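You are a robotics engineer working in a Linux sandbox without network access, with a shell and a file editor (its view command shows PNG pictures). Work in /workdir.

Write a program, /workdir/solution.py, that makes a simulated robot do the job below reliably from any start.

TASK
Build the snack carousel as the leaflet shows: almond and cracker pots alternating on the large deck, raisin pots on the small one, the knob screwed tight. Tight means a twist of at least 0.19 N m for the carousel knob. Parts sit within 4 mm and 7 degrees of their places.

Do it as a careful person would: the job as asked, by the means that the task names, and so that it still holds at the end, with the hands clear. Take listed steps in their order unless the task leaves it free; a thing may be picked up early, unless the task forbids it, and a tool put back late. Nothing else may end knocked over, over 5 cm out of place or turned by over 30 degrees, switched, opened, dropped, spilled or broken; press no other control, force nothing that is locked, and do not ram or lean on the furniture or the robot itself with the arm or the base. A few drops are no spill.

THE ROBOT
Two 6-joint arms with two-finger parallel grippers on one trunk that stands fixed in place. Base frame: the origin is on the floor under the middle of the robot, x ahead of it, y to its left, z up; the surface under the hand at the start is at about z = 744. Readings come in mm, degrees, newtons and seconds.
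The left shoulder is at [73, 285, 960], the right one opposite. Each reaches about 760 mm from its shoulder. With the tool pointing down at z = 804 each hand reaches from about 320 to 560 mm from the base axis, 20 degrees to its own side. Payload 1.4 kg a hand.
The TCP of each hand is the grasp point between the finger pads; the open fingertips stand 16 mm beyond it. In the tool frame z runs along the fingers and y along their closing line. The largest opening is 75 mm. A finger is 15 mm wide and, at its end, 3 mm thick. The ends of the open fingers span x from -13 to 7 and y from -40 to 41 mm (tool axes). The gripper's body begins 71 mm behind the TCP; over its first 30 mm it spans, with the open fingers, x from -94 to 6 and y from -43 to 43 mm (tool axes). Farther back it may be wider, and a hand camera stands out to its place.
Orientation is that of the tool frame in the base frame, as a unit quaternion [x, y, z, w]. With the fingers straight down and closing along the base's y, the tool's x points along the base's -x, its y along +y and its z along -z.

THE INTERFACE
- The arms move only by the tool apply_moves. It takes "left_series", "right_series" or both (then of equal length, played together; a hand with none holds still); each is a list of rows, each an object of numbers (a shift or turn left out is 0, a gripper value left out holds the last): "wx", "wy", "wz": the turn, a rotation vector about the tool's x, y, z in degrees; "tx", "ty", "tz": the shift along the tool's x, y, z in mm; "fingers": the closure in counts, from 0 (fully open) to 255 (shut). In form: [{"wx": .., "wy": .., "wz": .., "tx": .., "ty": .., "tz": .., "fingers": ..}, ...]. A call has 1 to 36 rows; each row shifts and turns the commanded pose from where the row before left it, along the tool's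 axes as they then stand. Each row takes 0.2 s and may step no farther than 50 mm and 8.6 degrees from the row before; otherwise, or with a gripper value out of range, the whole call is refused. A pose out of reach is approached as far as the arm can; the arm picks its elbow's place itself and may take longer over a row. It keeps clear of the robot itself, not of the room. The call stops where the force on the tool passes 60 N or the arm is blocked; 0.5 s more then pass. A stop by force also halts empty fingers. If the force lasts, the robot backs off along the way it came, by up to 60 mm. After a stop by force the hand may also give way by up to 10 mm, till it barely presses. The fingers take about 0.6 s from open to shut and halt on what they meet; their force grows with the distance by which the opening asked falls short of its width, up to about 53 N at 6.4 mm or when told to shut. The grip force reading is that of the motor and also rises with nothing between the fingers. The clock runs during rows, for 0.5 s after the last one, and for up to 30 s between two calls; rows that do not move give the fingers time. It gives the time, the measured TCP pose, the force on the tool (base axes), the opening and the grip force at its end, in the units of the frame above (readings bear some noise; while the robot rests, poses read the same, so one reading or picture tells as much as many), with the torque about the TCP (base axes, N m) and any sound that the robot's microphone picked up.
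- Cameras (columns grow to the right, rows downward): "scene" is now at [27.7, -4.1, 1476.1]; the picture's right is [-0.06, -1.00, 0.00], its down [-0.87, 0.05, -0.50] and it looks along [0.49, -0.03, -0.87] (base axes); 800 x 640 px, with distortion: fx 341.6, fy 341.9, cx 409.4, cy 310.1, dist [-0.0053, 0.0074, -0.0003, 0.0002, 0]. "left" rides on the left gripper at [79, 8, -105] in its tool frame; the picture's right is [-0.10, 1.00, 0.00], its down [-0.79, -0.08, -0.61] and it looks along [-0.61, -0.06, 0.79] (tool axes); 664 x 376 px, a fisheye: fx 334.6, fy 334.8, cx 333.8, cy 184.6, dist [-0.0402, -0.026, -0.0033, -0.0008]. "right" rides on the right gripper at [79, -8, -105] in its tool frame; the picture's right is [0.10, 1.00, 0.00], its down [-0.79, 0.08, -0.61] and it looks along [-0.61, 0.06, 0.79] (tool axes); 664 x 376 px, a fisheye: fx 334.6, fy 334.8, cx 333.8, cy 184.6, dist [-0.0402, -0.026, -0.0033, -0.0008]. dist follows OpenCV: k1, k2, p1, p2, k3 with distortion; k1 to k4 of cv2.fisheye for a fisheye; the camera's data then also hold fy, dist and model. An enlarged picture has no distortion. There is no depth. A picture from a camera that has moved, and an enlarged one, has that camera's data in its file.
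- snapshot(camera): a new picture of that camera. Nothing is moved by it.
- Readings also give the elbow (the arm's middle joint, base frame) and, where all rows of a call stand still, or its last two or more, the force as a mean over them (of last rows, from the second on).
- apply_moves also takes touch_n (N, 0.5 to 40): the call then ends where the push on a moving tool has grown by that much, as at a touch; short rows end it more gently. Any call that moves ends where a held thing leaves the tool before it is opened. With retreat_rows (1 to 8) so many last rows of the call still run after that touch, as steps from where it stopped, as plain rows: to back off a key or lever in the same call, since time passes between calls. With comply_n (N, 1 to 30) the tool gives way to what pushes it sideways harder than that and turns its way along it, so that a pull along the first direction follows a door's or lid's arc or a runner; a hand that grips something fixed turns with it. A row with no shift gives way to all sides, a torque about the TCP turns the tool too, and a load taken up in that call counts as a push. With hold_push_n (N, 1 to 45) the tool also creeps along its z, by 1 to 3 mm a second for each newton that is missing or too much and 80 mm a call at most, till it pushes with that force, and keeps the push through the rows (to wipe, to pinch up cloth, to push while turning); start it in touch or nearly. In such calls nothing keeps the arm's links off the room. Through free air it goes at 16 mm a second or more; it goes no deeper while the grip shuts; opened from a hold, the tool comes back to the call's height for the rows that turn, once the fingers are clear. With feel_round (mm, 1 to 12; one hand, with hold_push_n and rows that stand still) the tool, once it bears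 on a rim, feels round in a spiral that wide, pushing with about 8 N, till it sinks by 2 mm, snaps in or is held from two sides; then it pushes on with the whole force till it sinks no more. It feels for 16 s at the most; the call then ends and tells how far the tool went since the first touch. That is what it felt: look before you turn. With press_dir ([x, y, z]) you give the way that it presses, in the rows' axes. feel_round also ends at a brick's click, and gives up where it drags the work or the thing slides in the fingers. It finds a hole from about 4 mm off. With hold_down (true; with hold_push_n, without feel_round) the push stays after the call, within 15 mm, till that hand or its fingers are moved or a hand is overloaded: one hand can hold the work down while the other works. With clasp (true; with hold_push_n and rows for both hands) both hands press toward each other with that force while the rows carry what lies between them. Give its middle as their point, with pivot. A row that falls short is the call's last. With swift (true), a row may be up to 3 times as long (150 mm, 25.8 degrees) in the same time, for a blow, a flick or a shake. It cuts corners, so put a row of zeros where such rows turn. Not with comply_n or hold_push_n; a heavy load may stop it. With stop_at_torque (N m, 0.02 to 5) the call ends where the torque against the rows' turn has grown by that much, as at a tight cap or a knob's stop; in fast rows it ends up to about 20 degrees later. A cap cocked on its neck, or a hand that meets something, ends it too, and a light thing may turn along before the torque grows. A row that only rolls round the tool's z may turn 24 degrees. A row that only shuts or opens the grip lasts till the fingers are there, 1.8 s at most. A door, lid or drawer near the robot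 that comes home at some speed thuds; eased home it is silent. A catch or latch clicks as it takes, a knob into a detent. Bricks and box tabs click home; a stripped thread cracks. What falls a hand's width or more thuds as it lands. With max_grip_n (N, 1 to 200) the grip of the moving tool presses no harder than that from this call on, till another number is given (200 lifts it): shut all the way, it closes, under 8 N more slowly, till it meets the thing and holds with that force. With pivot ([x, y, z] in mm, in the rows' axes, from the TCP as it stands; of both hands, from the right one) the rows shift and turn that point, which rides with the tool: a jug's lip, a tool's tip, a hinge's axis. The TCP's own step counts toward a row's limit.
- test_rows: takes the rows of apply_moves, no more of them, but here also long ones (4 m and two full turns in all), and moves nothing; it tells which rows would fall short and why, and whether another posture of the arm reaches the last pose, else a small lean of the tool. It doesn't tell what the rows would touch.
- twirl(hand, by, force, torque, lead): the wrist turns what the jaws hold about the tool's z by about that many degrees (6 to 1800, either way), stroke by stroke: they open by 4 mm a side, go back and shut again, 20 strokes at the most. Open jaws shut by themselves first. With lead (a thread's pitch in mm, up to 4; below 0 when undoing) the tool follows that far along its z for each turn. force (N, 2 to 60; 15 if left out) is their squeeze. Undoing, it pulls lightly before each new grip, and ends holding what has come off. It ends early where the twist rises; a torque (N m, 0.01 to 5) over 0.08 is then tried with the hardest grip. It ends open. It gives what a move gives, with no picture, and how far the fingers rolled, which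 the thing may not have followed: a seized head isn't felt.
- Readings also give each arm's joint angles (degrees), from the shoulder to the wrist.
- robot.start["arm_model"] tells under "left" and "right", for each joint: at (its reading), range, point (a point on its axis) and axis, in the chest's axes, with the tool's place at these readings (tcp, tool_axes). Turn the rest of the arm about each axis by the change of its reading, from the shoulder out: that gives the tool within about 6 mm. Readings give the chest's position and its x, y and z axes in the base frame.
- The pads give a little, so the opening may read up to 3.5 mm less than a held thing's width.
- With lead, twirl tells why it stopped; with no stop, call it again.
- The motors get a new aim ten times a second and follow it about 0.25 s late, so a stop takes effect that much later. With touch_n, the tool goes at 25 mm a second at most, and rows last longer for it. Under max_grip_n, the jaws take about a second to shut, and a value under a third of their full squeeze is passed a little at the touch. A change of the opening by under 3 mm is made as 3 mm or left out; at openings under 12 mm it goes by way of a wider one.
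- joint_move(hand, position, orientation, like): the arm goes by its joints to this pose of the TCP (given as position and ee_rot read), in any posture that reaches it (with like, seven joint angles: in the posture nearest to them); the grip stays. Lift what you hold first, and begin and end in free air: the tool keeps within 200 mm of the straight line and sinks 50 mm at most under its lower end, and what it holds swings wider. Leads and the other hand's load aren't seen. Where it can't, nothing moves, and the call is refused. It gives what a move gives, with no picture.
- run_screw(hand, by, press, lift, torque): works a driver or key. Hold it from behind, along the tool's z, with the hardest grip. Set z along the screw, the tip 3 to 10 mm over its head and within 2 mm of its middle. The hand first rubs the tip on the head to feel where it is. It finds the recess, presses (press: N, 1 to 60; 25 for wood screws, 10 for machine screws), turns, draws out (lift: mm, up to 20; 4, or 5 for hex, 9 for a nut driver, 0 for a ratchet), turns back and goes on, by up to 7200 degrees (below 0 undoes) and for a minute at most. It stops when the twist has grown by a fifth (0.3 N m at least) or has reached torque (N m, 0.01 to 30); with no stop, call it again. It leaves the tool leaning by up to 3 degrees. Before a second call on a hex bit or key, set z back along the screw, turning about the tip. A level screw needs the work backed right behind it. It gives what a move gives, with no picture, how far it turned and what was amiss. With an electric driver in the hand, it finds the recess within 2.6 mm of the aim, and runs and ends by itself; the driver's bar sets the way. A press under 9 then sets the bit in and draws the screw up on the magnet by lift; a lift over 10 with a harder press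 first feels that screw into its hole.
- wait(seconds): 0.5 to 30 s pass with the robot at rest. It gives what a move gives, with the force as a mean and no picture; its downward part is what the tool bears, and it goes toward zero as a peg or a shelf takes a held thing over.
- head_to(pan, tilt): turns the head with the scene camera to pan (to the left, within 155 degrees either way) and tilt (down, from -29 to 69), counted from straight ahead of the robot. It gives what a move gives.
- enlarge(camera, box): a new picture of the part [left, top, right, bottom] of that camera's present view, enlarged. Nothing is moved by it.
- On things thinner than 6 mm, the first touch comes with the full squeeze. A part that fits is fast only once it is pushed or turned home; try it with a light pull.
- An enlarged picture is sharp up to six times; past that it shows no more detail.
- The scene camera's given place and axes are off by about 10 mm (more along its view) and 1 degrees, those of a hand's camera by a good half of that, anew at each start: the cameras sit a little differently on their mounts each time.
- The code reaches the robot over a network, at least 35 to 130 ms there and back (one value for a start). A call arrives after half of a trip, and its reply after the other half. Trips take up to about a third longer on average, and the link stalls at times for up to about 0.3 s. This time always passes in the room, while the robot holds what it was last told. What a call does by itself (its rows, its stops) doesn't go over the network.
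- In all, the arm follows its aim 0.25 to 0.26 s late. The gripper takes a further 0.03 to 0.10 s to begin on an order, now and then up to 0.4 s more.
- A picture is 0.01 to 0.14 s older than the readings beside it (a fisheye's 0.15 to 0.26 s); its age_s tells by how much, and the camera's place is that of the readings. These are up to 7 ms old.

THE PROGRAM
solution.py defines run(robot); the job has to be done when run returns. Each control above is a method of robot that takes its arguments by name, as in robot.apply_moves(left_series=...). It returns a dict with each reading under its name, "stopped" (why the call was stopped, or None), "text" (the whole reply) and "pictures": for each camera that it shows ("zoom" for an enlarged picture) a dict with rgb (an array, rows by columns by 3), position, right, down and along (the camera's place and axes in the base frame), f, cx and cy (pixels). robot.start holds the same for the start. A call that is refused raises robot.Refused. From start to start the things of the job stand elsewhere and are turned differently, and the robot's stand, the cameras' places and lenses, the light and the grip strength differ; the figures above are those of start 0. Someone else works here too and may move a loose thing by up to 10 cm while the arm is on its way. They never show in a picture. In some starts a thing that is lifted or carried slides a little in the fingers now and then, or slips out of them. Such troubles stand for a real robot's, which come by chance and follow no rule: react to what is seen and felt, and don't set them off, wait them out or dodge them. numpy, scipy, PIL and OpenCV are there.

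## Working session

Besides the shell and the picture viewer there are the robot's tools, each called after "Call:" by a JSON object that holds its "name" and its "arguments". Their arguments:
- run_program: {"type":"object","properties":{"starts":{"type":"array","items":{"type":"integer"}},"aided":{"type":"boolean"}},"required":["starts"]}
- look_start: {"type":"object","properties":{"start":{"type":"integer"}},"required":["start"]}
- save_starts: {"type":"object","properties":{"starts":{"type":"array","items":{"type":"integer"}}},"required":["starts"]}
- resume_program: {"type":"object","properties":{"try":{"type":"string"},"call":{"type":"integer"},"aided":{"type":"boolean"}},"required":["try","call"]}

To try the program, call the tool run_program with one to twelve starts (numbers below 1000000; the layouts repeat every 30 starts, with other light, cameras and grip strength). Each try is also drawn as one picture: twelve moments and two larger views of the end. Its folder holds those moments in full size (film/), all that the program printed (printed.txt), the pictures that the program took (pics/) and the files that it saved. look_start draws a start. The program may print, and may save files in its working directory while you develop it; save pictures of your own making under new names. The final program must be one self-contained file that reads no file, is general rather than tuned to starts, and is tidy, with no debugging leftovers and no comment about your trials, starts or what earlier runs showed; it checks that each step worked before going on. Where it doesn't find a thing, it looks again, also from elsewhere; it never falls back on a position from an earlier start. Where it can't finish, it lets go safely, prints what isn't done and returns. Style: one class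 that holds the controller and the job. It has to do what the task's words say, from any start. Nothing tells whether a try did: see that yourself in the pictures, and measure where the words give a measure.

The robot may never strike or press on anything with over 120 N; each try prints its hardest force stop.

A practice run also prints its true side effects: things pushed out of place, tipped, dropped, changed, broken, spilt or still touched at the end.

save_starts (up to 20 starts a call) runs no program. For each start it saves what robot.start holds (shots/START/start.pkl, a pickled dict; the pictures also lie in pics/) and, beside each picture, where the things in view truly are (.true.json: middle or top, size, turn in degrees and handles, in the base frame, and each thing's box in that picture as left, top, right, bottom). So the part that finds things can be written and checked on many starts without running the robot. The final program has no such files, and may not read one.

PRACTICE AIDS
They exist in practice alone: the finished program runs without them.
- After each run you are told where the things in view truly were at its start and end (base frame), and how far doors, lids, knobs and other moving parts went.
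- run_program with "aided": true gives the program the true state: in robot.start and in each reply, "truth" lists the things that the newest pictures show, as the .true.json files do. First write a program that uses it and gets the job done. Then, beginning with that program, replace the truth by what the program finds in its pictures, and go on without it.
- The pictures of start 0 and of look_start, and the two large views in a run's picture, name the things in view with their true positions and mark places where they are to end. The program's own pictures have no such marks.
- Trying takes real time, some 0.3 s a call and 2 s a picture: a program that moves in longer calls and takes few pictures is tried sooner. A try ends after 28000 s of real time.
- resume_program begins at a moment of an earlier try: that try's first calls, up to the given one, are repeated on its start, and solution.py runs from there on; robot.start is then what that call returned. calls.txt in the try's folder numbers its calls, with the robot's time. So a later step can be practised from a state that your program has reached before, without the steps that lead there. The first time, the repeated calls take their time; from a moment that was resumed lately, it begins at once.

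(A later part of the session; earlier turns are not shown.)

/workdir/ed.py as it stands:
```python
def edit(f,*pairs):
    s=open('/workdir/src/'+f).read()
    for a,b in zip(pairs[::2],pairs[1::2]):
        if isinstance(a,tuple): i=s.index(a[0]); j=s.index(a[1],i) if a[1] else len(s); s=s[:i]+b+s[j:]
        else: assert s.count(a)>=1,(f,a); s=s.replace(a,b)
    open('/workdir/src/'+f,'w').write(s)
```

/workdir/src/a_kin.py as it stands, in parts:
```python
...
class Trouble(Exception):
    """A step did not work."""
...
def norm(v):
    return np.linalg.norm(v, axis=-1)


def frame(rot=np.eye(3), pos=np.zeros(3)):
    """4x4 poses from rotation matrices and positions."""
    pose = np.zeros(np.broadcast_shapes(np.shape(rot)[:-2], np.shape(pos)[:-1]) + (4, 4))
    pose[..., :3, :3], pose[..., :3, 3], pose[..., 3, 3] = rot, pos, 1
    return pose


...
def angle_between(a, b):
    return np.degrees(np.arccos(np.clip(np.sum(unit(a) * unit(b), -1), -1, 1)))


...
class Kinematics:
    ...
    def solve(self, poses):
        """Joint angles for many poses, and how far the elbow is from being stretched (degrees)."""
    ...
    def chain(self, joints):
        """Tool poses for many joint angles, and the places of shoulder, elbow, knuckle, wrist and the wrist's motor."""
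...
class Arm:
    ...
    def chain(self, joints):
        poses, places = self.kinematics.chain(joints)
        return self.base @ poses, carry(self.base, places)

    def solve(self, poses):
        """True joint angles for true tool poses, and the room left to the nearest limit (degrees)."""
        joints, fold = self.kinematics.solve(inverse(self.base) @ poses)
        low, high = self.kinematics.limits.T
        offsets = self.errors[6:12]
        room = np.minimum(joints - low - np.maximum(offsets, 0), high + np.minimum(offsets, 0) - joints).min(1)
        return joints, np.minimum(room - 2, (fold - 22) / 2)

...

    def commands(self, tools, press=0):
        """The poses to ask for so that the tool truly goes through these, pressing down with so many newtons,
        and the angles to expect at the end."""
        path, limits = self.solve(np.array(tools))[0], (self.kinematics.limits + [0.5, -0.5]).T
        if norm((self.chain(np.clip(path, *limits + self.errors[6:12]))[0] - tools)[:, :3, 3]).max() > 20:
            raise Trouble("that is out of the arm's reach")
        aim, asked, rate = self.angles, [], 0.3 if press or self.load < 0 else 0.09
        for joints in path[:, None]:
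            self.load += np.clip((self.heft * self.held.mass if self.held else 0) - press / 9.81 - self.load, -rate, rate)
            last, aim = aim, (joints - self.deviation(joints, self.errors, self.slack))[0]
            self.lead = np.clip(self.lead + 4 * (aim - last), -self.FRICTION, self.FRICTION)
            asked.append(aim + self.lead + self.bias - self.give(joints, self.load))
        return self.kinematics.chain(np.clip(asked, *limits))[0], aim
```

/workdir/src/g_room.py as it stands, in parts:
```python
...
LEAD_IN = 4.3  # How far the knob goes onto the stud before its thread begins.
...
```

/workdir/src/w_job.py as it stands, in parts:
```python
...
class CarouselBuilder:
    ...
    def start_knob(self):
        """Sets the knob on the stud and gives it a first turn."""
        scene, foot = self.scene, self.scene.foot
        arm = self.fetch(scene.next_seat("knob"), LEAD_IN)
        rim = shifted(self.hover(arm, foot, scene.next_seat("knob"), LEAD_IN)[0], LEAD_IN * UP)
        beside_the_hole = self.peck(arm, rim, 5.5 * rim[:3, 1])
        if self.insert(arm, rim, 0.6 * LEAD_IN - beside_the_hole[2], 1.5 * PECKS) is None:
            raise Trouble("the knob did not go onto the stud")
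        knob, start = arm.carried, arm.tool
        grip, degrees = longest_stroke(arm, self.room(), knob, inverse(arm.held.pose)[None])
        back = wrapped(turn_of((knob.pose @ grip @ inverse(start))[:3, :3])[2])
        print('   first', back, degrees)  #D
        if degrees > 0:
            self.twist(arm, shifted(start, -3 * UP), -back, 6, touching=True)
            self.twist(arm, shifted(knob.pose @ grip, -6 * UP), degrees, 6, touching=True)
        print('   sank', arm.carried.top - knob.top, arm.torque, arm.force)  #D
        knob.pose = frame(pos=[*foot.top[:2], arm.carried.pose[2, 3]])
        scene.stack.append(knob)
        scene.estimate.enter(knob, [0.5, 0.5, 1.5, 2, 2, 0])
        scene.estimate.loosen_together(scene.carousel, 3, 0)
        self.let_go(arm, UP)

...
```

```bash
cd /workdir && cp -r src src_bak28 && python3 - <<'E'
from ed import edit
edit('src/a_kin.py','''    def commands(self, tools, press=0):''','''    def nearest_joints(self, tools):
        """True joint angles for these poses. Where a joint meets its limit, the tool keeps its place and leans a little."""
        limits = (self.kinematics.limits + [1.5, -1.5]).T + self.errors[6:12]
        leaning = frame(self.chain(np.clip(self.solve(tools)[0], *limits))[0][:, :3, :3], tools[:, :3, 3])
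        joints = np.clip(self.solve(leaning)[0], *limits)
        reached = self.chain(joints)[0]
        if norm((reached - tools)[:, :3, 3]).max() > 20 or angle_between(reached[:, :3, 2], tools[:, :3, 2]).max() > 12:
            raise Trouble("that is out of the arm's reach")
        return joints

    def commands(self, tools, press=0):''',
'''        path, limits = self.solve(np.array(tools))[0], (self.kinematics.limits + [0.5, -0.5]).T
        if norm((self.chain(np.clip(path, *limits + self.errors[6:12]))[0] - tools)[:, :3, 3]).max() > 20:
            raise Trouble("that is out of the arm's reach")
''','''        path, limits = self.nearest_joints(np.array(tools)), (self.kinematics.limits + [0.5, -0.5]).T
''')
edit('src/w_job.py','0.6 * LEAD_IN - beside','0.5 * LEAD_IN - beside')
E
cat src/b_shapes.py src/f_find.py
```

```text
# ------------------------------------------------------------------- parts
# Every part is a set of drums (x, y, bottom, top, radius below, radius above, bore), in mm at scale 1.

POTS = ("almond pot", "cracker pot", "raisin pot")
DECKS = ("large deck", "small deck")
WASHERS = ("bearing", "long spacer", "short spacer", "collar")


def ring_of(count, distance, drum):
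    angles = 2 * np.pi * np.arange(count) / count
    return [(distance * np.cos(a), distance * np.sin(a), *drum) for a in angles]


LARGE_POT = [(0, 0, 48, 60, 24, 24, 0), (0, 0, 0, 48, 23.2, 23.2, 0)]
DRUMS = {kind: np.array(drums, float) for kind, drums in {
    "almond pot": LARGE_POT,
    "cracker pot": LARGE_POT,
    "raisin pot": [(0, 0, 34.2, 46, 20, 20, 0), (0, 0, 0, 34.2, 19, 19, 0)],
    "bearing": [(0, 0, 8.4, 12, 23.9, 23.9, 5.3), (0, 0, 0, 3.6, 23.9, 23.9, 5.3), (0, 0, 3.9, 8.1, 22.5, 22.5, 5.3)],
    "long spacer": [(0, 0, 0, 40, 12, 12, 5.3)],
    "short spacer": [(0, 0, 0, 18, 12, 12, 5.3)],
    "collar": [(0, 0, 0, 9.4, 14.3, 14.3, 5.35)],
    "knob": [(0, 0, 19.5, 34, 19, 19, 0), (0, 0, 34, 40, 19, 13, 0), (0, 0, 14, 19.5, 12.5, 19, 0),
             (0, 0, 0, 14, 11, 11, 4.3)],
    "large deck": [(0, 0, 0, 7.4, 101, 101, 5.35), (0, 0, 7.9, 38, 15, 15, 5.35),
                   *ring_of(6, 70, (7.8, 13.8, 28.55, 28.55, 25.45))],
    "small deck": [(0, 0, 0, 7.4, 78, 78, 5.35), (0, 0, 7.9, 34, 15, 15, 5.35),
                   *ring_of(3, 50, (7.8, 13.8, 24.55, 24.55, 21.45))],
    "foot": [(0, 0, 0, 20, 75, 75, 0), (0, 0, 20, 172, 5, 5, 0), (0, 0, 172, 186, 3.8, 3.8, 0)],
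}.items()}
MASSES = {"large deck": 0.27, "small deck": 0.16, "almond pot": 0.07, "cracker pot": 0.07, "raisin pot": 0.04,
          "bearing": 0.08, "knob": 0.04}
TOP, BOTTOM, BORE_TOP, BORE_BOTTOM, FLANK = range(5)


class Part:
    """A part at a pose; its origin is the middle of its underside, its z the axis."""

    def __init__(self, kind, pose, scale):
        self.kind, self.pose, self.scale = kind, pose, scale

    @classmethod
    def around(cls, kind, middle, axis, scale):
        part = cls(kind, frame(aligning(UP, axis), middle), scale)
        return part.at(shifted(part.pose, -part.axis * part.height / 2))

    def at(self, pose):
        return Part(self.kind, pose, self.scale)

    def adjust(self, change):
        self.pose = nudge(self.middle, change) @ self.pose

    @property
    def mass(self):
        return MASSES.get(self.kind, 0.01) * self.scale ** 3

    @property
    def drums(self):
        return DRUMS[self.kind] * self.scale

    @property
    def height(self):
        return self.drums[:, 3].max()

    @property
    def radius(self):
        return self.drums[0, 4]

    @property
    def girth(self):
        """Its width where it is gripped."""
        return 2 * self.drums[int(self.kind in DECKS), 4]

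    @property
    def axis(self):
        return self.pose[:3, 2]

    @property
    def middle(self):
        return self.on_axis(self.height / 2)

    @property
    def core(self):
        """The middle of its first drum."""
        return self.on_axis(self.drums[0, 2:4].mean())

    @property
    def top(self):
        return self.on_axis(self.height)

    @property
    def tilt(self):
        return angle_between(self.axis, UP)

    @property
    def lowest(self):
        """Height of the lowest point."""
        drums, upright = self.drums, self.axis[2]
        return self.pose[2, 3] + (drums[:, 2:4] * upright - drums[:, 4:6] * np.sqrt(max(0, 1 - upright ** 2))).min()

    @property
    def flipped(self):
        return self.at(self.pose @ turn_about(self.height / 2 * UP, spin([1, 0, 0], 180)))

    def on_axis(self, height):
        return self.pose[:3, 3] + height * self.axis

    def rims(self):
        """For each of the main drums, points round its rims and its flank."""
        for x, y, z0, z1, radius, _, _ in self.drums[:2 if self.kind in DECKS else 4]:
            angles = np.linspace(0, 2 * np.pi, int(6 + radius / 2.5), endpoint=False)
            heights = np.linspace(z0, z1, 2 + int((z1 - z0) / 25))
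            yield carry(self.pose, [(x + radius * np.cos(a), y + radius * np.sin(a), z) for z in heights for a in angles])

    def distance(self, points):
        """Signed distance of points from the part's surface."""
        local = carry(inverse(self.pose), points)[..., None, :]
        drums = self.drums
        radial = norm(local[..., :2] - drums[:, :2]) - drums[:, 4:6].mean(1)
        axial = np.maximum(drums[:, 2] - local[..., 2], local[..., 2] - drums[:, 3])
        outside = np.hypot(np.maximum(radial, 0), np.maximum(axial, 0))
        return (outside + np.minimum(np.maximum(radial, axial), 0)).min(-1)

    def hides(self, points, eye, margin=-0.08):
        """Which points (in the part's own frame, as is the eye) lie behind it."""
        x, y, z0, z1, r0, r1, bore = self.drums.T
        way = eye - points
        rise = np.where(np.abs(way[:, 2:]) < 1e-6, 1e-6, way[:, 2:])
        ends = np.stack([(z0 - margin - points[:, 2:]) / rise, (z1 + margin - points[:, 2:]) / rise])
        first, last = np.maximum(ends.min(0), 0), np.minimum(ends.max(0), 1)
        px, py, dx, dy = points[:, :1] - x, points[:, 1:2] - y, way[:, :1], way[:, 1:2]
        nearest = np.clip(-(px * dx + py * dy) / (dx * dx + dy * dy + 1e-9), first, last)
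        t = np.stack([first, last, nearest])
        radial = np.hypot(px + t * dx, py + t * dy)
        wall = r0 + (r1 - r0) * (points[:, 2:] + t * rise - z0) / (z1 - z0) + margin
        return ((first < last) & (radial < wall).any(0) & (radial[:2].max(0) > bore - margin)).any(1)

    def outline(self, eye, spacing):
        """Visible edge points and their tangents in the part's own frame, each with (drum, edge, is a crease)."""
        eye = carry(inverse(self.pose), eye)
        points, tangents, tags = [], [], []
        for index, (x, y, z0, z1, r0, r1, bore) in enumerate(self.drums):
            bearing = np.arctan2(eye[1] - y, eye[0] - x)
            grazing = (r0 + (r1 - r0) * (eye[2] - z0) / (z1 - z0)) / max(np.hypot(eye[0] - x, eye[1] - y), 1e-6)
            for edge, z, r in ((TOP, z1, r1), (BOTTOM, z0, r0), (BORE_TOP, z1, bore), (BORE_BOTTOM, z0, bore)):
                face_seen = eye[2] > z if edge in (TOP, BORE_TOP) else eye[2] < z
                if r == 0 or (edge >= BORE_TOP and not face_seen and bore < z1 - z0):
                    continue
                count = int(np.clip(2 * np.pi * r / spacing, 14, 120))
                a = 2 * np.pi * np.arange(count) / count
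                out = np.stack([np.cos(a), np.sin(a), 0 * a], 1)
                wall_seen = np.cos(a - bearing) > grazing
                points.append([x, y, z] + r * out)
                tangents.append(out[:, [1, 0, 2]] * [-1, 1, 0])
                tags.append(np.stack([0 * a + index, 0 * a + edge, (wall_seen != (edge >= BORE_TOP)) == face_seen], 1))
            if abs(grazing) < 0.97:
                count = max(2, int((z1 - z0) * np.hypot(*unit(eye)[:2]) / spacing))
                for a in bearing + np.arccos(grazing) * np.array([-1, 1]):
                    out = np.array([np.cos(a), np.sin(a), 0])
                    along = (r1 - r0) * out + (z1 - z0) * UP
                    points.append([x, y, z0] + r0 * out + ((np.arange(count) + 0.5) / count)[:, None] * along)
                    tangents.append(np.tile(unit(along), (count, 1)))
                    tags.append(np.tile([index, FLANK, 0], (count, 1)))
        points, tangents, tags = np.vstack(points), np.vstack(tangents), np.vstack(tags).astype(int)
        seen = ~self.hides(points, eye)
        return points[seen], tangents[seen], tags[seen]


# -------------------------------------------------------------------- hand
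# In the tool frame, with y counted outward from a finger's inner face.

FINGER_OUTLINE = np.array([(-47.6, 2.1, -32.2), (-17.1, 0, 1.35), (-4.2, -0.07, 15.38), (5.93, 0, 15.5),
                           (6.57, 2.6, 15.92), (6.45, 7.06, -8.6), (6.8, 7.6, -12.32), (6.8, 21.76, -46.22)])
# Rows of balls that fill a finger: z, radius, first x, last x, count.
FINGER_ROWS = [(14.5, 1.5, -3.5, 4.5, 3), (9, 2, -8, 4, 3), (2, 2.6, -14, 3.5, 4), (-7, 3.6, -21, 2.5, 4),
               (-18, 5.3, -31, 0.7, 4), (-31, 8, -41, -2, 4), (-46, 11, -56, -5, 4), (-67, 12.5, -78, -6, 5)]
FINGER_BALLS = np.array([(x, r, z, r) for z, r, first, last, count in FINGER_ROWS
                         for x in np.linspace(first, last, count)])
BODY_BALLS = np.array([*((x, y, -82, 11) for x in (-83, -63, -44, -24, -5) for y in (-32, -16, 0, 16, 32)),
                       (-44, 0, -118, 36), (-78, 0, -105, 18), *((x, 0, -120, 7) for x in range(0, 71, 12)),
                       (88, 0, -119, 17)], float)
# Balls along the links: where they lie, counted in links from the shoulder to the wrist's motor, and their radii.
LINK_SHARES = np.maximum(1 - np.abs(np.r_[0.7, 1:2:7j, 2.5, 3, 3.6, 4][:, None] - np.arange(5)), 0)
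LINK_RADII = np.array([45, 60, 55, 50, 45, 42, 42, 47, 44, 42, 38, 41])


def hand_balls(arm, opening):
    """Balls (x, y, z, radius) that fill the hand and its camera."""
    finger = FINGER_BALLS + [0, opening / 2, 0, 0]
    body = BODY_BALLS.copy()
    body[:, 1] += arm.mount[1, 3] * np.clip(body[:, 0] / arm.mount[0, 3], 0, 1)
    return np.vstack([finger, finger * [1, -1, 1, 1], body])


def arm_balls(arm, joints, balls):
    """Middles and radii of balls that fill the arm, led by the given ones that ride on the tool."""
    poses, places = arm.chain(joints)
    return np.concatenate([carry(poses, balls[:, :3]), LINK_SHARES @ places], 1), np.r_[balls[:, 3], LINK_RADII]


def finger_edges(opening):
    """Points along both fingers' outlines, as the hand's camera sees them, and their tangents."""
    points, tangents = [], []
    for a, b in zip(FINGER_OUTLINE, FINGER_OUTLINE[1:]):
        count = max(2, int(norm(b - a) / 3))
        points += [a + (b - a) * (i + 0.5) / count + [0, opening / 2, 0] for i in range(count)]
        tangents += [unit(b - a)] * count
    points, tangents = np.array(points), np.array(tangents)
    return np.vstack([points, points * [1, -1, 1]]), np.vstack([tangents, tangents * [-1, 1, -1]])


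# ----------------------------------------------------------------- finding

AREA = np.array([[220, -740], [840, 700]], float)  # The part of the table that is searched.
BOARD = 9.0
# Colours against white: log brightness, and red - green and green - blue as shares of the sum; then their spreads.
WHITE = (-0.1, 0.01, 0.01), (0.35, 0.03, 0.035)
BRASS = (-0.85, 0.12, 0.33), (0.4, 0.07, 0.1)
WALNUT = (-0.8, 0.16, 0.15), (0.35, 0.08, 0.1)
COLOURS = {  # Of a part's first drum, and of its last if that differs.
    "almond pot": [((-1.0, 0.22, 0.14), (0.35, 0.09, 0.1)), ((-1.0, 0.18, 0.15), (0.4, 0.07, 0.08))],
    "cracker pot": [((-0.3, 0.04, 0.29), (0.35, 0.055, 0.09)), ((-0.8, 0.14, 0.23), (0.45, 0.07, 0.1))],
    "raisin pot": [((-0.6, 0.11, -0.18), (0.4, 0.06, 0.08)), ((-1.35, 0.11, 0.08), (0.4, 0.06, 0.08))],
    "bearing": [((-0.4, 0.01, 0.01), (0.35, 0.035, 0.04)), BRASS],
    "knob": [WALNUT, BRASS], "collar": [BRASS], "large deck": [WALNUT], "small deck": [WALNUT],
    "foot": [WHITE], "long spacer": [WHITE], "short spacer": [WHITE],
}
TWINS = {"almond pot": "cracker pot", "cracker pot": "almond pot"}
POT_RESTS = {0: 0, 17: 0.03, 42: 0.08, 67: 0.08, 90: 0.04, 180: 0.15}
RESTS = {**dict.fromkeys(POTS, POT_RESTS), "knob": {0: 0, 68: 0.08, 180: 0}, "bearing": {0: 0, 17: 0.04},
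         "collar": {0: 0, 22: 0.04, 34: 0.04}, "long spacer": {0: 0, 28: 0.08, 90: 0.02}, "short spacer": {0: 0, 28: 0.05, 90: 0.02}}


def overhead(pictures, detail=1.4):
    """One picture, looking straight down, from several that were taken from one place."""
    tiles = [View(picture) for picture in pictures]
    eye = tiles[0].eye
    rows, columns = ((AREA[1] - AREA[0]) * detail).astype(int)
    cy, cx = (AREA[1] - eye[:2]) * detail
    view = View(dict(rgb=np.zeros((rows, columns, 3), np.float32), position=eye, right=[0, -1, 0], down=[-1, 0, 0],
                     along=-UP, f=(eye[2] - TABLE) * detail, cx=cx, cy=cy))
    corners = np.float32([[0.3, 0.2], [0.7, 0.2], [0.3, 0.8], [0.7, 0.8]] * view.size)
    view.blocked[:] = 1
    for tile in tiles:
        warp = cv2.getPerspectiveTransform(np.float32(tile.project(view.at_height(corners, TABLE))), corners)
        rgb, blocked = (cv2.warpPerspective(image, warp, view.size, borderValue=255) for image in (tile.rgb, tile.blocked))
        shown = blocked == 0
        shared = shown & (view.blocked == 0)
        gain = view.rgb[shared].mean(0, float) / rgb[shared].mean(0) if shared.any() else 1
        view.rgb[shown], view.blocked[shown] = gain * rgb[shown], 0
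    view.blocked = cv2.dilate(view.blocked, np.ones((9, 9)))
    middle = view.rgb[::2, np.abs(AREA[1, 1] - np.arange(columns) / detail) < 250].reshape(-1, 3)
    view.white = np.median(middle[middle[:, 2] >= np.percentile(middle[:, 2], 95)], 0)
    return view


def level_grid(height, step=4):
    """Points all over the searched area at one height."""
    return np.mgrid[AREA[0, 0]:AREA[1, 0]:step, AREA[0, 1]:AREA[1, 1]:step, height:height + 1].T[0]


def match_white(view, other):
    """Gives a view its white from one that has it, by the points of the table that both show."""
    points = level_grid(TABLE + BOARD / 2, 10)
    points = points[view.shows(points) & other.shows(points)][None]
    own, known = (sample(v.rgb, v.project(points))[0] + 1.0 for v in (view, other))
    view.white = other.white * np.median(own / known, 0)


def likeness(view, colour):
    """For every other pixel, how likely it has this colour rather than one that is common in the picture."""
    if not hasattr(view, "shades"):
        rgb = cv2.GaussianBlur(np.float32(view.rgb), (0, 0), 1.2)[::2, ::2] / np.float32(view.white) + 0.02
        total = rgb.sum(2)
        view.shades = np.dstack([np.log(total / 3), -np.diff(rgb) / total[..., None]])
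        cell = np.array([0.08, 0.015, 0.02])
        bins = tuple(np.clip((view.shades - [-3, -0.3, -0.4]) / cell, 0, 63).astype(int).transpose(2, 0, 1))
        counts = np.zeros((64, 64, 64))
        np.add.at(counts, tuple(index[view.blocked[::2, ::2] == 0][::2] for index in bins), 1)
        view.commonness = (ndimage.gaussian_filter(counts, (2.5, 1, 1)) / counts.sum() / cell.prod()).astype(np.float32)[bins]
    middle, spread = np.array(colour, np.float32)
    density = 80 * np.exp(-0.5 * np.square(view.shades - middle) @ spread ** -2)
    return density / (density + view.commonness + 6)


def models_of(kind, scales, levels, upright=False):
    """The part in every way that it may rest at these heights, each with a handicap for how seldom it does so."""
    models = []
    for (tilt, handicap), scale in itertools.product({0: 0}.items() if upright else RESTS.get(kind, {0: 0}).items(), scales):
        flat = tilt % 180 == 0
        turns = np.arange(0, 360 / (len(DRUMS[kind]) - 2), 5) if kind in DECKS else [0] if flat else np.arange(0, 360, 30 if tilt > 60 else 45)
        for turn, level in itertools.product(turns, levels[:1] if tilt % 90 else levels):
            part = Part(kind, frame(spin(UP, turn) @ spin([0, 1, 0], tilt)), scale)
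            models.append((part.at(shifted(part.pose, (level - part.lowest) * UP)), handicap))
    return models


class Finder:
    """Looks for parts in several views, the first from overhead: colours tell where to try, edges decide."""

    def __init__(self, views, known, chance, level=None):
        self.views, self.known, self.chance, self.level = views, list(known), chance, level
        self.bases = []  # Known parts that others may lie on.
        self.grains = {view: cv2.GaussianBlur(view.grain, (0, 0), 2.1)[::2, ::2].copy() for view in views}
        self.likeness = lru_cache(3 * len(views) + 1)(likeness)

    def like(self, view, colour, pixels):
        return sample(self.likeness(view, colour), pixels / 2)

    def seeds(self, models):
        """Places at which the colour or the round top of the part's first drum stands out, the best first."""
        model, above = models[0][0], self.views[0]
        points = np.stack([level_grid(height) for height in {8 * round(part.core[2] / 8) for part, _ in models}])
        votes, voters = np.zeros((2, *points.shape[:-1]))
        for view in self.views[::-1]:
            free = np.ones(view.blocked.shape, np.float32)
            for part in set(self.known) - set(self.bases):
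                for corners in part.rims():
                    cv2.fillConvexPoly(free, cv2.convexHull(view.project(corners).astype(np.int32)), 0)
            pixels = view.project(points)
            weights = view.shows(points) * sample(cv2.erode(free, np.ones((7, 7))), pixels)
            votes += weights * self.like(view, COLOURS[model.kind][0], pixels)
            voters += weights
        near, wide = (ndimage.gaussian_filter(votes / (voters + 0.5), np.array([0, k, k]) * model.radius / 4) for k in (0.45, 1.2))
        radius = model.radius * above.focal[0] / (above.eye[2] - model.core[2])
        offsets = np.mgrid[-int(radius) - 4:radius + 4, -int(radius) - 4:radius + 4].T
        circle = np.abs(norm(offsets) - radius) < 2.5
        roundness = sum(cv2.filter2D(above.grain[..., i], -1, doubled(unit(offsets))[..., i] * circle / circle.sum()) for i in (0, 1))
        merit = near - wide + weights * np.sqrt(near) * sample(cv2.dilate(roundness, np.ones((7, 7))), pixels)
        chance = self.chance(points)
        merit = np.where(chance > 0, merit * chance, -1)
        while merit.max() > -1:
            seed = points.reshape(-1, 3)[merit.argmax()]
            yield seed
            merit[norm(np.cross(points - seed, unit(seed - above.eye))) < np.clip(1.3 * model.radius, 20, 60)] = -1

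    def rate(self, part, views, shifts=np.zeros((1, 3))):
        """How well edges and colours agree with the part at each of these shifts."""
        total, weight = np.zeros(len(shifts)), 0.3
        for view in views:
            edges = Edges.of(view, part, 0, self.known, 5)
            if len(edges.points) < 6:
                continue
            moves = np.tensordot(shifts, edges.flow, (1, 1))
            pixels = edges.pixels + moves
            grain = sample(self.grains[view], pixels / 2) if len(shifts) > 1 else sample(view.grain, pixels)
            agreement = np.average(np.einsum("spk,pk->sp", grain, doubled(edges.normals)), 1, edges.trust)
            drums = part.drums[edges.drums]
            cores = carry(part.pose, np.column_stack([drums[:, :2], drums[:, 2:4].mean(1)]))
            inner = view.project(0.75 * edges.points + 0.25 * cores) + moves
            first, last = (self.like(view, COLOURS[part.kind][i], inner) for i in (0, -1))
            colour = np.average(np.where(edges.drums < len(part.drums) - 1, first, last), 1, np.sqrt(edges.trust))
            total += edges.share_in_view * (agreement + 0.5 * colour)
            weight += edges.share_in_view
        return total / weight

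    def fits_in(self, part, shifts=0):
        """How readily the part is believed to be there, and at that height."""
        chance = np.minimum(self.chance(part.top + shifts), self.chance(part.on_axis(0) + shifts)) > 0
        return chance * (1 - 0.2 * (abs(self.level(part.middle + shifts) - part.lowest) > 5)
                         if self.level and abs((part.tilt + 45) % 90 - 45) < 5 else 1)

    def best_near(self, seed, models):
        """The rating and the best fit of any of these models whose first drum lies near the seed."""
        above = self.views[0]
        around = seed + np.mgrid[-20:21:20, -20:21:20, -20:21:20].reshape(3, -1).T
        views = [above, *sorted(self.views[1:], key=lambda view: -view.shows(around).mean() / norm(view.eye - seed))[:4]]
        shifts = np.mgrid[-42:43:3, -42:43:3, :1].reshape(3, -1).T
        shifts = shifts[norm(shifts) < models[0][0].radius + 3]
        tried, fits = [], []
        for model, handicap in models:
            part = model.at(shifted(model.pose, above.at_height(above.project(seed), model.core[2]) - model.core))
            ratings = self.rate(part, views, shifts) * self.fits_in(part, shifts)
            tried.append((ratings.max() - handicap, part.at(shifted(part.pose, shifts[ratings.argmax()])), handicap))
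        for _, part, handicap in sorted(tried, key=lambda entry: -entry[0])[:4]:
            part = fit_part(part, views, [8, 8, 3, 10, 10, 10] if handicap else [8, 8, 1, 0, 0, 10], (5, 3, 2, 2), self.known)
            whole = np.all(self.chance(0.8 * np.vstack(list(part.rims())) + 0.2 * part.middle) > 0)
            rating = self.rate(part, views)[0]
            mistaken = part.kind in TWINS and self.rate(Part(TWINS[part.kind], part.pose, part.scale), views)[0] > rating
            fits.append((rating * self.fits_in(part) * (whole and not mistaken) - handicap, part))
        return max(fits, key=lambda entry: entry[0])

    def find(self, models, count, sure, least):
        """Up to so many parts that look like one of the models, with their ratings."""
        found, fits = {}, []

        def accept(bar):
            for rating, part in sorted(fits, key=lambda entry: -entry[0]):
                apart = all(other.distance(part.middle) > 0.3 * min(part.radius, part.height) for other in self.known)
                if rating > bar and apart and len(found) < count:
                    found[part] = rating
                    self.known.append(part)

        for seed in itertools.islice(self.seeds(models), count + 9):
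            fits.append(self.best_near(seed, models))
            accept(sure)
            if len(found) == count:
                break
        accept(least)
        print('  find', models[0][0].kind, ' '.join('%.2f/%d%s' % (r, p.tilt, '*' * (p in found)) for r, p in fits if r > 0.5))  #D
        return found

Traceback (most recent call last):
  File "<stdin>", line 2, in <module>
  File "/workdir/ed.py", line 2, in edit
    s=open('/workdir/src/'+f).read()
      ~~~~^^^^^^^^^^^^^^^^^^^
FileNotFoundError: [Errno 2] No such file or directory: '/workdir/src/src/a_kin.py'
```

```bash
cd /workdir && cat src/g_room.py; cat mk.py; cat mks.sh
```

```text
class Furniture:
    """The table's frame (at the foot, x toward the back), with the wall, the leaflet and the parts' board as boxes."""

    LEAFLET, LEAFLET_LEAN = (424, 300), 33
    BOARD_SIZE, PEGS = (210, 390), [(-70, 76, BOARD), (-70, -2, BOARD)]

    def __init__(self, view, foot):
        self.view, self.origin = view, foot.pose[:3, 3]
        rgb = cv2.GaussianBlur((view.rgb / view.white).astype(np.float32), (0, 0), 1.5)
        rgb[view.blocked > 0] = np.nan
        paper, warmth = rgb.min(2), (rgb[..., 0] - rgb[..., 2]) / (rgb.sum(2) + 0.1)
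        turn, back = self.line(paper, 0, np.arange(85, 220), np.arange(-170, 170, 4))
        (width, height), ys, margin = self.LEAFLET, np.arange(-120, 120), -back - np.arange(2, 12)
        right, left = (self.rises(paper, turn + 90, ys + end * width / 2, margin) for end in (-1, 1))
        leaflet = self.frame(turn) @ frame(spin([0, 1, 0], self.LEAFLET_LEAN), [back, ys[np.argmax(right - left)], 0])
        turn, self.wall = self.line(warmth, 90, np.arange(-700, -560), np.arange(-190, 280, 4))
        turn, fronts = turn - 90, np.arange(-175, -225, -1)
        steps = norm(self.rises(rgb, turn, fronts, np.arange(-400, 400, 4)))
        self.front = fronts[np.argmax(steps > 0.5 * steps.max())] + 3
        self.pose = self.frame(turn)
        self.table = self.pose @ frame(pos=[self.front + 890, 0, -400]), np.array([900, 900, 400])
        self.board = self.find_board(turn, np.array([*self.BOARD_SIZE, 2 * BOARD]) * foot.scale / 2)
        self.pegs = [(self.board[0] @ frame(pos=np.multiply(peg, foot.scale)), np.array([4, 4, 8])) for peg in self.PEGS]
        self.boxes = [(leaflet @ frame(pos=[40, 0, height / 2]), np.array([40, width / 2, height / 2])),
                      (self.pose @ frame(pos=[0, self.wall - 200, 0]), np.array([900, 200, 900])),
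                      (self.pose @ frame(pos=[520, 0, 0]), np.array([200, 900, 900]))]

    def frame(self, turn):
        return frame(spin(UP, turn), self.origin)

    def sheet(self, image, turn, xs, ys, height=0):
        """The picture's values on a grid that is turned about the foot."""
        points = np.stack(np.broadcast_arrays(xs[:, None], ys, height), -1)
        return sample(image, self.view.project(carry(self.frame(turn), points)))

    def rises(self, image, turn, xs, ys):
        return np.nansum(self.sheet(image, turn, xs + 3, ys) - self.sheet(image, turn, xs - 3, ys), 1)

    def line(self, image, turn, xs, ys):
        """Turn and place of the line across which the picture's values rise most."""
        turns = turn + np.arange(-16, 16, 0.5)
        rises = np.array([self.rises(image, turn, xs, ys) for turn in turns])
        return turns[rises.max(1).argmax()], xs[rises.max(0).argmax()]

    def find_board(self, table_turn, half):
        xs, ys = np.arange(-260, 260, 2), np.arange(-640, -20, 2)
        border = np.zeros(half[:2].round().astype(int) + 1)
        border[[0, -1]], border[:, [0, -1]] = 1, -1
        grain, best = cv2.GaussianBlur(self.view.grain, (0, 0), 2), []
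        for turn in table_turn + np.arange(-12, 12, 0.5):
            normal = self.view.project(self.origin + spin(UP, turn)[:, 0]) - self.view.project(self.origin)
            crosswise = self.sheet(grain, turn, xs, ys, half[2]) @ doubled(unit(normal))
            match = cv2.filter2D(crosswise, -1, border, borderType=cv2.BORDER_CONSTANT)
            best.append((match.max(), turn, xs[match.max(1).argmax()], ys[match.max(0).argmax()]))
        _, turn, x, y = max(best)
        return self.frame(turn) @ frame(pos=[x, y, 0]), half

    def chance(self, points):
        """How readily a part is believed to be at these points: not off the table, less so by the leaflet."""
        over = carry(inverse(self.pose), points)[..., 0] > self.front - 60
        gaps = np.array([box_distance(box, points) for box in self.boxes])
        return (over & (gaps.min(0) > -3)) * np.clip(gaps[0] / 60, 0.5, 1)

    def level(self, point):
        return TABLE + self.board[1][2] * (box_distance(self.board, point * [1, 1, 0] + TABLE * UP) < 0)


SURE = 0.87
LEAD_IN = 4.3  # How far the knob goes onto the stud before its thread begins.
ORDER = ["bearing", "large deck", *["pot"] * 6, "long spacer", "small deck", *["pot"] * 3, "short spacer", "collar", "knob"]
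COUNTS = {"large deck": 1, "small deck": 1, "raisin pot": 3, "cracker pot": 3, "almond pot": 3,
          "bearing": 1, "long spacer": 1, "short spacer": 1, "knob": 1, "collar": 1}


class Scene:
    """What is known of the table: the parts, the furniture, and the filter that ties them to arms and cameras."""

    def __init__(self, view):
        self.head = view.carrier = Head(view.pose)
        finder = Finder([view], [], lambda points: np.abs(points[..., 1]) < 300)
        self.stack, self.pots = list(finder.find(models_of("foot", np.arange(0.86, 1.18, 0.02), [TABLE]), 1, 0.55, 0.45)), []
        if not self.stack:
            raise Trouble("the foot is not in sight")
        self.foot, self.last_seen = self.stack[0], {}
        self.estimate, self.furniture = Estimate(self.foot.scale), Furniture(view, self.foot)
        finder.chance = self.furniture.chance
        self.loose = [deck for kind in DECKS for deck in finder.find(models_of(kind, [self.scale], self.levels[1:]), 1, 0.65, 0.5)]
        self.restart([], [view])
        for kind in POTS[::-1]:
            for pot in finder.find(models_of(kind, [self.scale], self.levels, True), 3, 0.88, 0.88):
                sight = pot.top - view.eye
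                pot.pose = shifted(pot.pose, sight * (self.furniture.level(pot.middle) - pot.lowest) / sight[2])
                self.loose.append(pot)
                self.estimate.enter(pot, [40, 40, 3, 4, 4, 0])
        self.observe(view)

    @property
    def scale(self):
        return self.estimate.scale

    @property
    def levels(self):
        return TABLE + np.array([0, BOARD * self.scale])

    @property
    def carousel(self):
        return [*self.stack, *self.pots]

    @property
    def decks(self):
        return [part for part in self.stack if part.kind in DECKS]

    @property
    def parts(self):
        return [*self.stack, *self.pots, *self.loose]

    def enter(self, part, shift):
        """Takes a loose part into the filter; one that stands flat on table or board is held to that."""
        spread, plumb = np.array([shift, shift, 3, 4, 4, 4], float), np.copysign(UP, part.axis)
        if angle_between(part.axis, plumb) < 5:
            part.pose = turn_about(part.on_axis(part.drums[0, 3]), aligning(part.axis, plumb)) @ part.pose
            spread[3:] = 0, 0, 5 * (part.kind in DECKS)
            on_its_board = part.kind in DECKS and part.kind not in self.last_seen
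            miss = min(self.levels[int(on_its_board):] - part.lowest, key=abs)
            if abs(miss) < 3.5 or on_its_board:
                part.pose, spread[2] = shifted(part.pose, miss * UP), 0.1
        self.estimate.enter(part, spread)

    def drop(self, *parts):
        for part in dict.fromkeys(parts):
            next(group for group in (self.loose, self.pots, self.stack) if part in group).remove(part)
            self.estimate.forget(part)
            self.last_seen[part.kind] = part.middle

    def restart(self, arms, views):
        """Goes through the views afresh, beginning from what is now believed."""
        self.estimate.enter(self.estimate, [4])
        self.estimate.enter(self.head, Head.SPREAD)
        for arm in arms:
            self.estimate.enter(arm, Arm.SPREAD)
        for part in self.parts:
            self.enter(part, 40)
        return [self.observe(view, reaches=(5, 3, 2, 2)) for view in views]

    def observe(self, view, carried=(), **options):
        """Corrects the filter by a view, and tells whether it fitted. If it fits well only with the arm farther off
        than was thought, that is believed."""
        estimate = self.estimate
        for wander, least in (1, 0.64), (8, 0.64), (1, 0.45):
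            covariance = estimate.covariance.copy()
            if view.carrier is not self.head:
                estimate.loosen(view.carrier, wander * Arm.WANDER)
            if estimate.observe(view, self.parts, [*self.parts, *carried], least=least, **options):
                return True
            estimate.covariance = covariance
        return False

    def fit(self, views, parts, carried=()):
        """The share of these parts' outlines that lies on edges in the views."""
        return support([Edges.of(view, part, 3, [*self.parts, *carried]) for view in views for part in parts])

    def missing(self):
        return {kind: lack for kind, count in COUNTS.items() if (lack := count - sum(part.kind == kind for part in self.parts))}

    def lost(self, views, parts, bar=0.25, share_in_view=0.7):
        """Those of these parts that the views should show but do not."""
        found = {part: [Edges.of(view, part, 3, self.parts) for view in views] for part in parts}
        return [part for part in parts if support(found[part]) < bar
                and any(edges.share_in_view > share_in_view and edges.trust.sum() > 15 for edges in found[part])]

    def turn(self, deck, degrees):
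        """Takes a deck and its pots to be turned by so much."""
        motion = turn_about(deck.middle, spin(UP, degrees))
        for part in self.riders(deck):
            part.pose = motion @ part.pose

    def find_turn(self, views, deck, carried=()):
        """Finds anew how a deck is turned, if it and its pots do not fit the views. Tells whether it had turned."""

        def merit(degrees):
            self.turn(deck, degrees)
            fit = self.fit(views, self.riders(deck), carried)
            self.turn(deck, -degrees)
            return fit - abs(degrees) / 2000 - 0.03 * (degrees != 0)

        if degrees := 0 if merit(0) > 0.7 else max(range(-180, 180, 2), key=merit):
            print('   turned by', degrees, merit(0), merit(degrees))  #D
            self.turn(deck, degrees)
            self.estimate.loosen_together(self.riders(deck), 0, 1.5)
        return degrees != 0

    def follow_carousel(self, view):
        """Finds the carousel anew in a view from overhead, if it is not as it was."""
        for shift in 4, 15, 50, 50:
            if shift > 4 and self.fit([view], self.carousel) > 0.62:
                return
            self.estimate.loosen_together(self.carousel, shift, 0)
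            if self.estimate.observe(view, self.stack, self.parts, (5, 3, 2, 2), search=True, least=0.3):
                for deck in self.decks[::-1]:
                    self.find_turn([view], deck)
                self.estimate.loosen_together(self.carousel, 1.5, 0)
                self.estimate.observe(view, self.carousel, self.parts)

    def perches(self):
        """The radius and the heights of each floor of the carousel that a stray part may lie on."""
        return [(deck.radius, deck.pose[2, 3] + deck.drums[2, 2:4]) for deck in self.decks] or [
            (self.foot.radius, TABLE + self.foot.drums[:1, 3])]

    def search_post(self, finder):
        """Looks whether the part that belongs on the post next, and was lost by it, has ended up at its seat."""
        kind = self.next_kind
        if kind in self.missing() and kind in self.last_seen and norm((self.last_seen[kind] - self.foot.top)[:2]) < 170:
            seat = self.next_seat(kind)
            moves = frame(spin(UP, AROUND[:16])) if kind in DECKS else frame(pos=-UP * np.arange(9 if kind == "knob" else 1)[:, None])
            fits = [fit_part(seat.at(seat.pose @ move), finder.views, [1, 1, 1, 1, 1, 5], (3, 2), self.parts) for move in moves]
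            ratings = [finder.rate(part, finder.views)[0] for part in fits]
            print('  on post', kind, max(ratings))  #D
            if max(ratings) > 0.72:
                self.stack.append(part := fits[np.argmax(ratings)])
                self.estimate.enter(part, [0.5, 0.5, 0.5, 0.5, 0.5, 2 * (kind in DECKS)])
                finder.known.append(part)

    def search(self, views):
        """Looks for the missing parts in these views, of which the first is from overhead. Gives the doubtful finds."""
        for view in views:
            view.pose = view.carrier.camera(view)[0]
            match_white(view, views[0])
        finder, ratings, foot = Finder(views, self.parts, None), {}, self.foot
        self.search_post(finder)
        for least, kind in itertools.product((SURE, 0.72, 0.6), COUNTS):
            floors = [(self.furniture.chance, self.furniture.level, [], self.levels)]
            if kind in self.last_seen and norm((self.last_seen[kind] - foot.top)[:2]) < 170:
                floors += [(lambda points, reach=radius + 25: norm((points - foot.top)[..., :2]) < reach, None, self.stack, levels)
                           for radius, levels in self.perches()]
            for finder.chance, finder.level, finder.bases, levels in floors:
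                if kind in self.missing():
                    found = finder.find(models_of(kind, [self.scale], levels), self.missing()[kind], SURE, least)
                    self.loose += found
                    ratings |= found
        for part in ratings:
            self.enter(part, 2)
        return [part for part, rating in ratings.items() if rating < SURE]

    def stops(self, kind):
        """Poses, upright and otherwise, in which a part can be set down at a few free and handy spots."""
        model, furniture = Part(kind, np.eye(4), self.scale), self.furniture
        reach = max(model.radius, model.height / 2)
        points = level_grid(TABLE + 15, 10).reshape(-1, 3)
        x, y, _ = carry(inverse(furniture.pose), points).T
        flat = np.abs(box_distance((furniture.board[0], furniture.board[1] + 500 * UP), points)) > reach + 8
        gaps = np.min([*(part.distance(points) for part in self.loose), *(box_distance(box, points) - 30 for box in furniture.boxes),
                       *(2 * box_distance(peg, points) - reach for peg in furniture.pegs),
                       2 * (norm(points - self.foot.pose[:3, 3]) - self.sweep) - reach], 0) - reach
        side = y > 200 if kind in DECKS else y < 60
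        merit = np.where(flat & side & (gaps > 15) & (x > furniture.front + reach + 18), np.minimum(gaps, 50), -np.inf)
        stops = []
        for handy in ([440, 300],) if kind in DECKS else ([440, -270], [340, -200], [350, 0]):
            best = np.argmax(merit - norm(points[:, :2] - handy) / 4)
            if np.isfinite(merit[best]):
                upended = [spin([0, 1, 0], 180)] * (kind not in WASHERS) + list(spin(UP, AROUND[::6]) @ spin([0, 1, 0], 90))
                for rot in np.eye(3), *(upended if model.height > model.radius and not stops else ()):
                    stop = Part.around(kind, points[best], rot[:, 2], self.scale)
                    stops.append(stop.at(shifted(stop.pose, (furniture.level(points[best]) - stop.lowest) * UP)))
                merit[norm(points - points[best]) < 50] = -np.inf
        return stops

    @property
    def sweep(self):
        """How far from the post the table has to be clear for the large deck."""
        return DRUMS["large deck"][0, 4] * self.scale + 14

    def in_the_sweep(self):
        return [part for part in self.loose if part.kind not in DECKS
                and norm((np.vstack(list(part.rims())) - self.foot.top)[:, :2]).min() < self.sweep]

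    @property
    def next_kind(self):
        """What the leaflet has next; None once all parts are on."""
        return [*ORDER, None][len(self.carousel) - 1]

    def next_seat(self, kind):
        """Where the next part on the post belongs; for the knob, where its thread begins."""
        foot, below = self.foot, self.stack[-1]
        top = foot.top - LEAD_IN * UP if kind == "knob" else foot.on_axis(foot.drums[0, 3]) if below is foot else below.top
        return Part(kind, frame(pos=[*foot.pose[:2, 3], top[2]]), self.scale)

    @property
    def knob_gap(self):
        """How far the knob on the stud is above the post's shoulder."""
        return self.stack[-1].pose[2, 3] - self.foot.on_axis(self.foot.drums[1, 3])[2]

    def riders(self, deck):
        """A deck and the pots on it."""
        return [deck, *(pot for pot in self.pots if (pot.kind == "raisin pot") == (deck.kind == "small deck"))]

    def free_rings(self, deck):
        return [ring for ring in range(len(deck.drums) - 2)
                if all(norm(pot.middle - self.ring_seat(deck, ring).middle) > 25 for pot in self.pots)]

    def ring_seat(self, deck, ring):
        """Where the pot in one of a deck's rings belongs."""
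        x, y, z = deck.drums[2 + ring, :3]
        return Part(POTS[2 if deck.kind == "small deck" else ring % 2], frame(pos=carry(deck.pose, [x, y, z])), self.scale)


"""mk.py [extra files] | mk.py resume RUN CALL [extra] | mk.py final"""
import sys,glob,pickle,base64,zlib,numpy as np
a=sys.argv[1:]; src=''.join(open(f).read() for f in sorted(glob.glob('src/[a-w]_*.py')))
if a[:1]==['final']:
    src=''.join(l for l in src.splitlines(True) if not l.rstrip().endswith('#D'))+'def run(robot):\n    CarouselBuilder(robot).build()\n'
else:
    src+=open('src/x_rec.py').read()
    if a[:1]==['resume']:
        run,call=a[1],int(a[2]); a=a[3:]; st=pickle.load(open(run+'/log.pkl','rb'))[0][2]
        for c,p in st['pictures'].items(): p['rgb']=np.zeros((640,800,3) if c=='scene' else (376,664,3),np.uint8)
        src+='import base64,zlib\nRESUME=pickle.loads(zlib.decompress(base64.b64decode(%r)))\n'%base64.b64encode(zlib.compress(pickle.dumps(dict(start=st,state=pickle.load(open(run+'/state.pkl','rb'))['states'][call]))))
    src+=''.join(open(f).read() for f in a)
compile(src,'solution.py','exec'); open('solution.py','w').write(src)
for s in "$@"; do echo "== $s"; grep -v -E 'peck|closed|slide|STEP|turn |stroke gap|sank|first|carousel is built' mk/$s.txt | awk '!/^ plan/ || !/stops 0 seat/ || /cost ([7-9]|[0-9][0-9])\./' | cut -c1-130 | uniq | head -${N:-20}; done
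```

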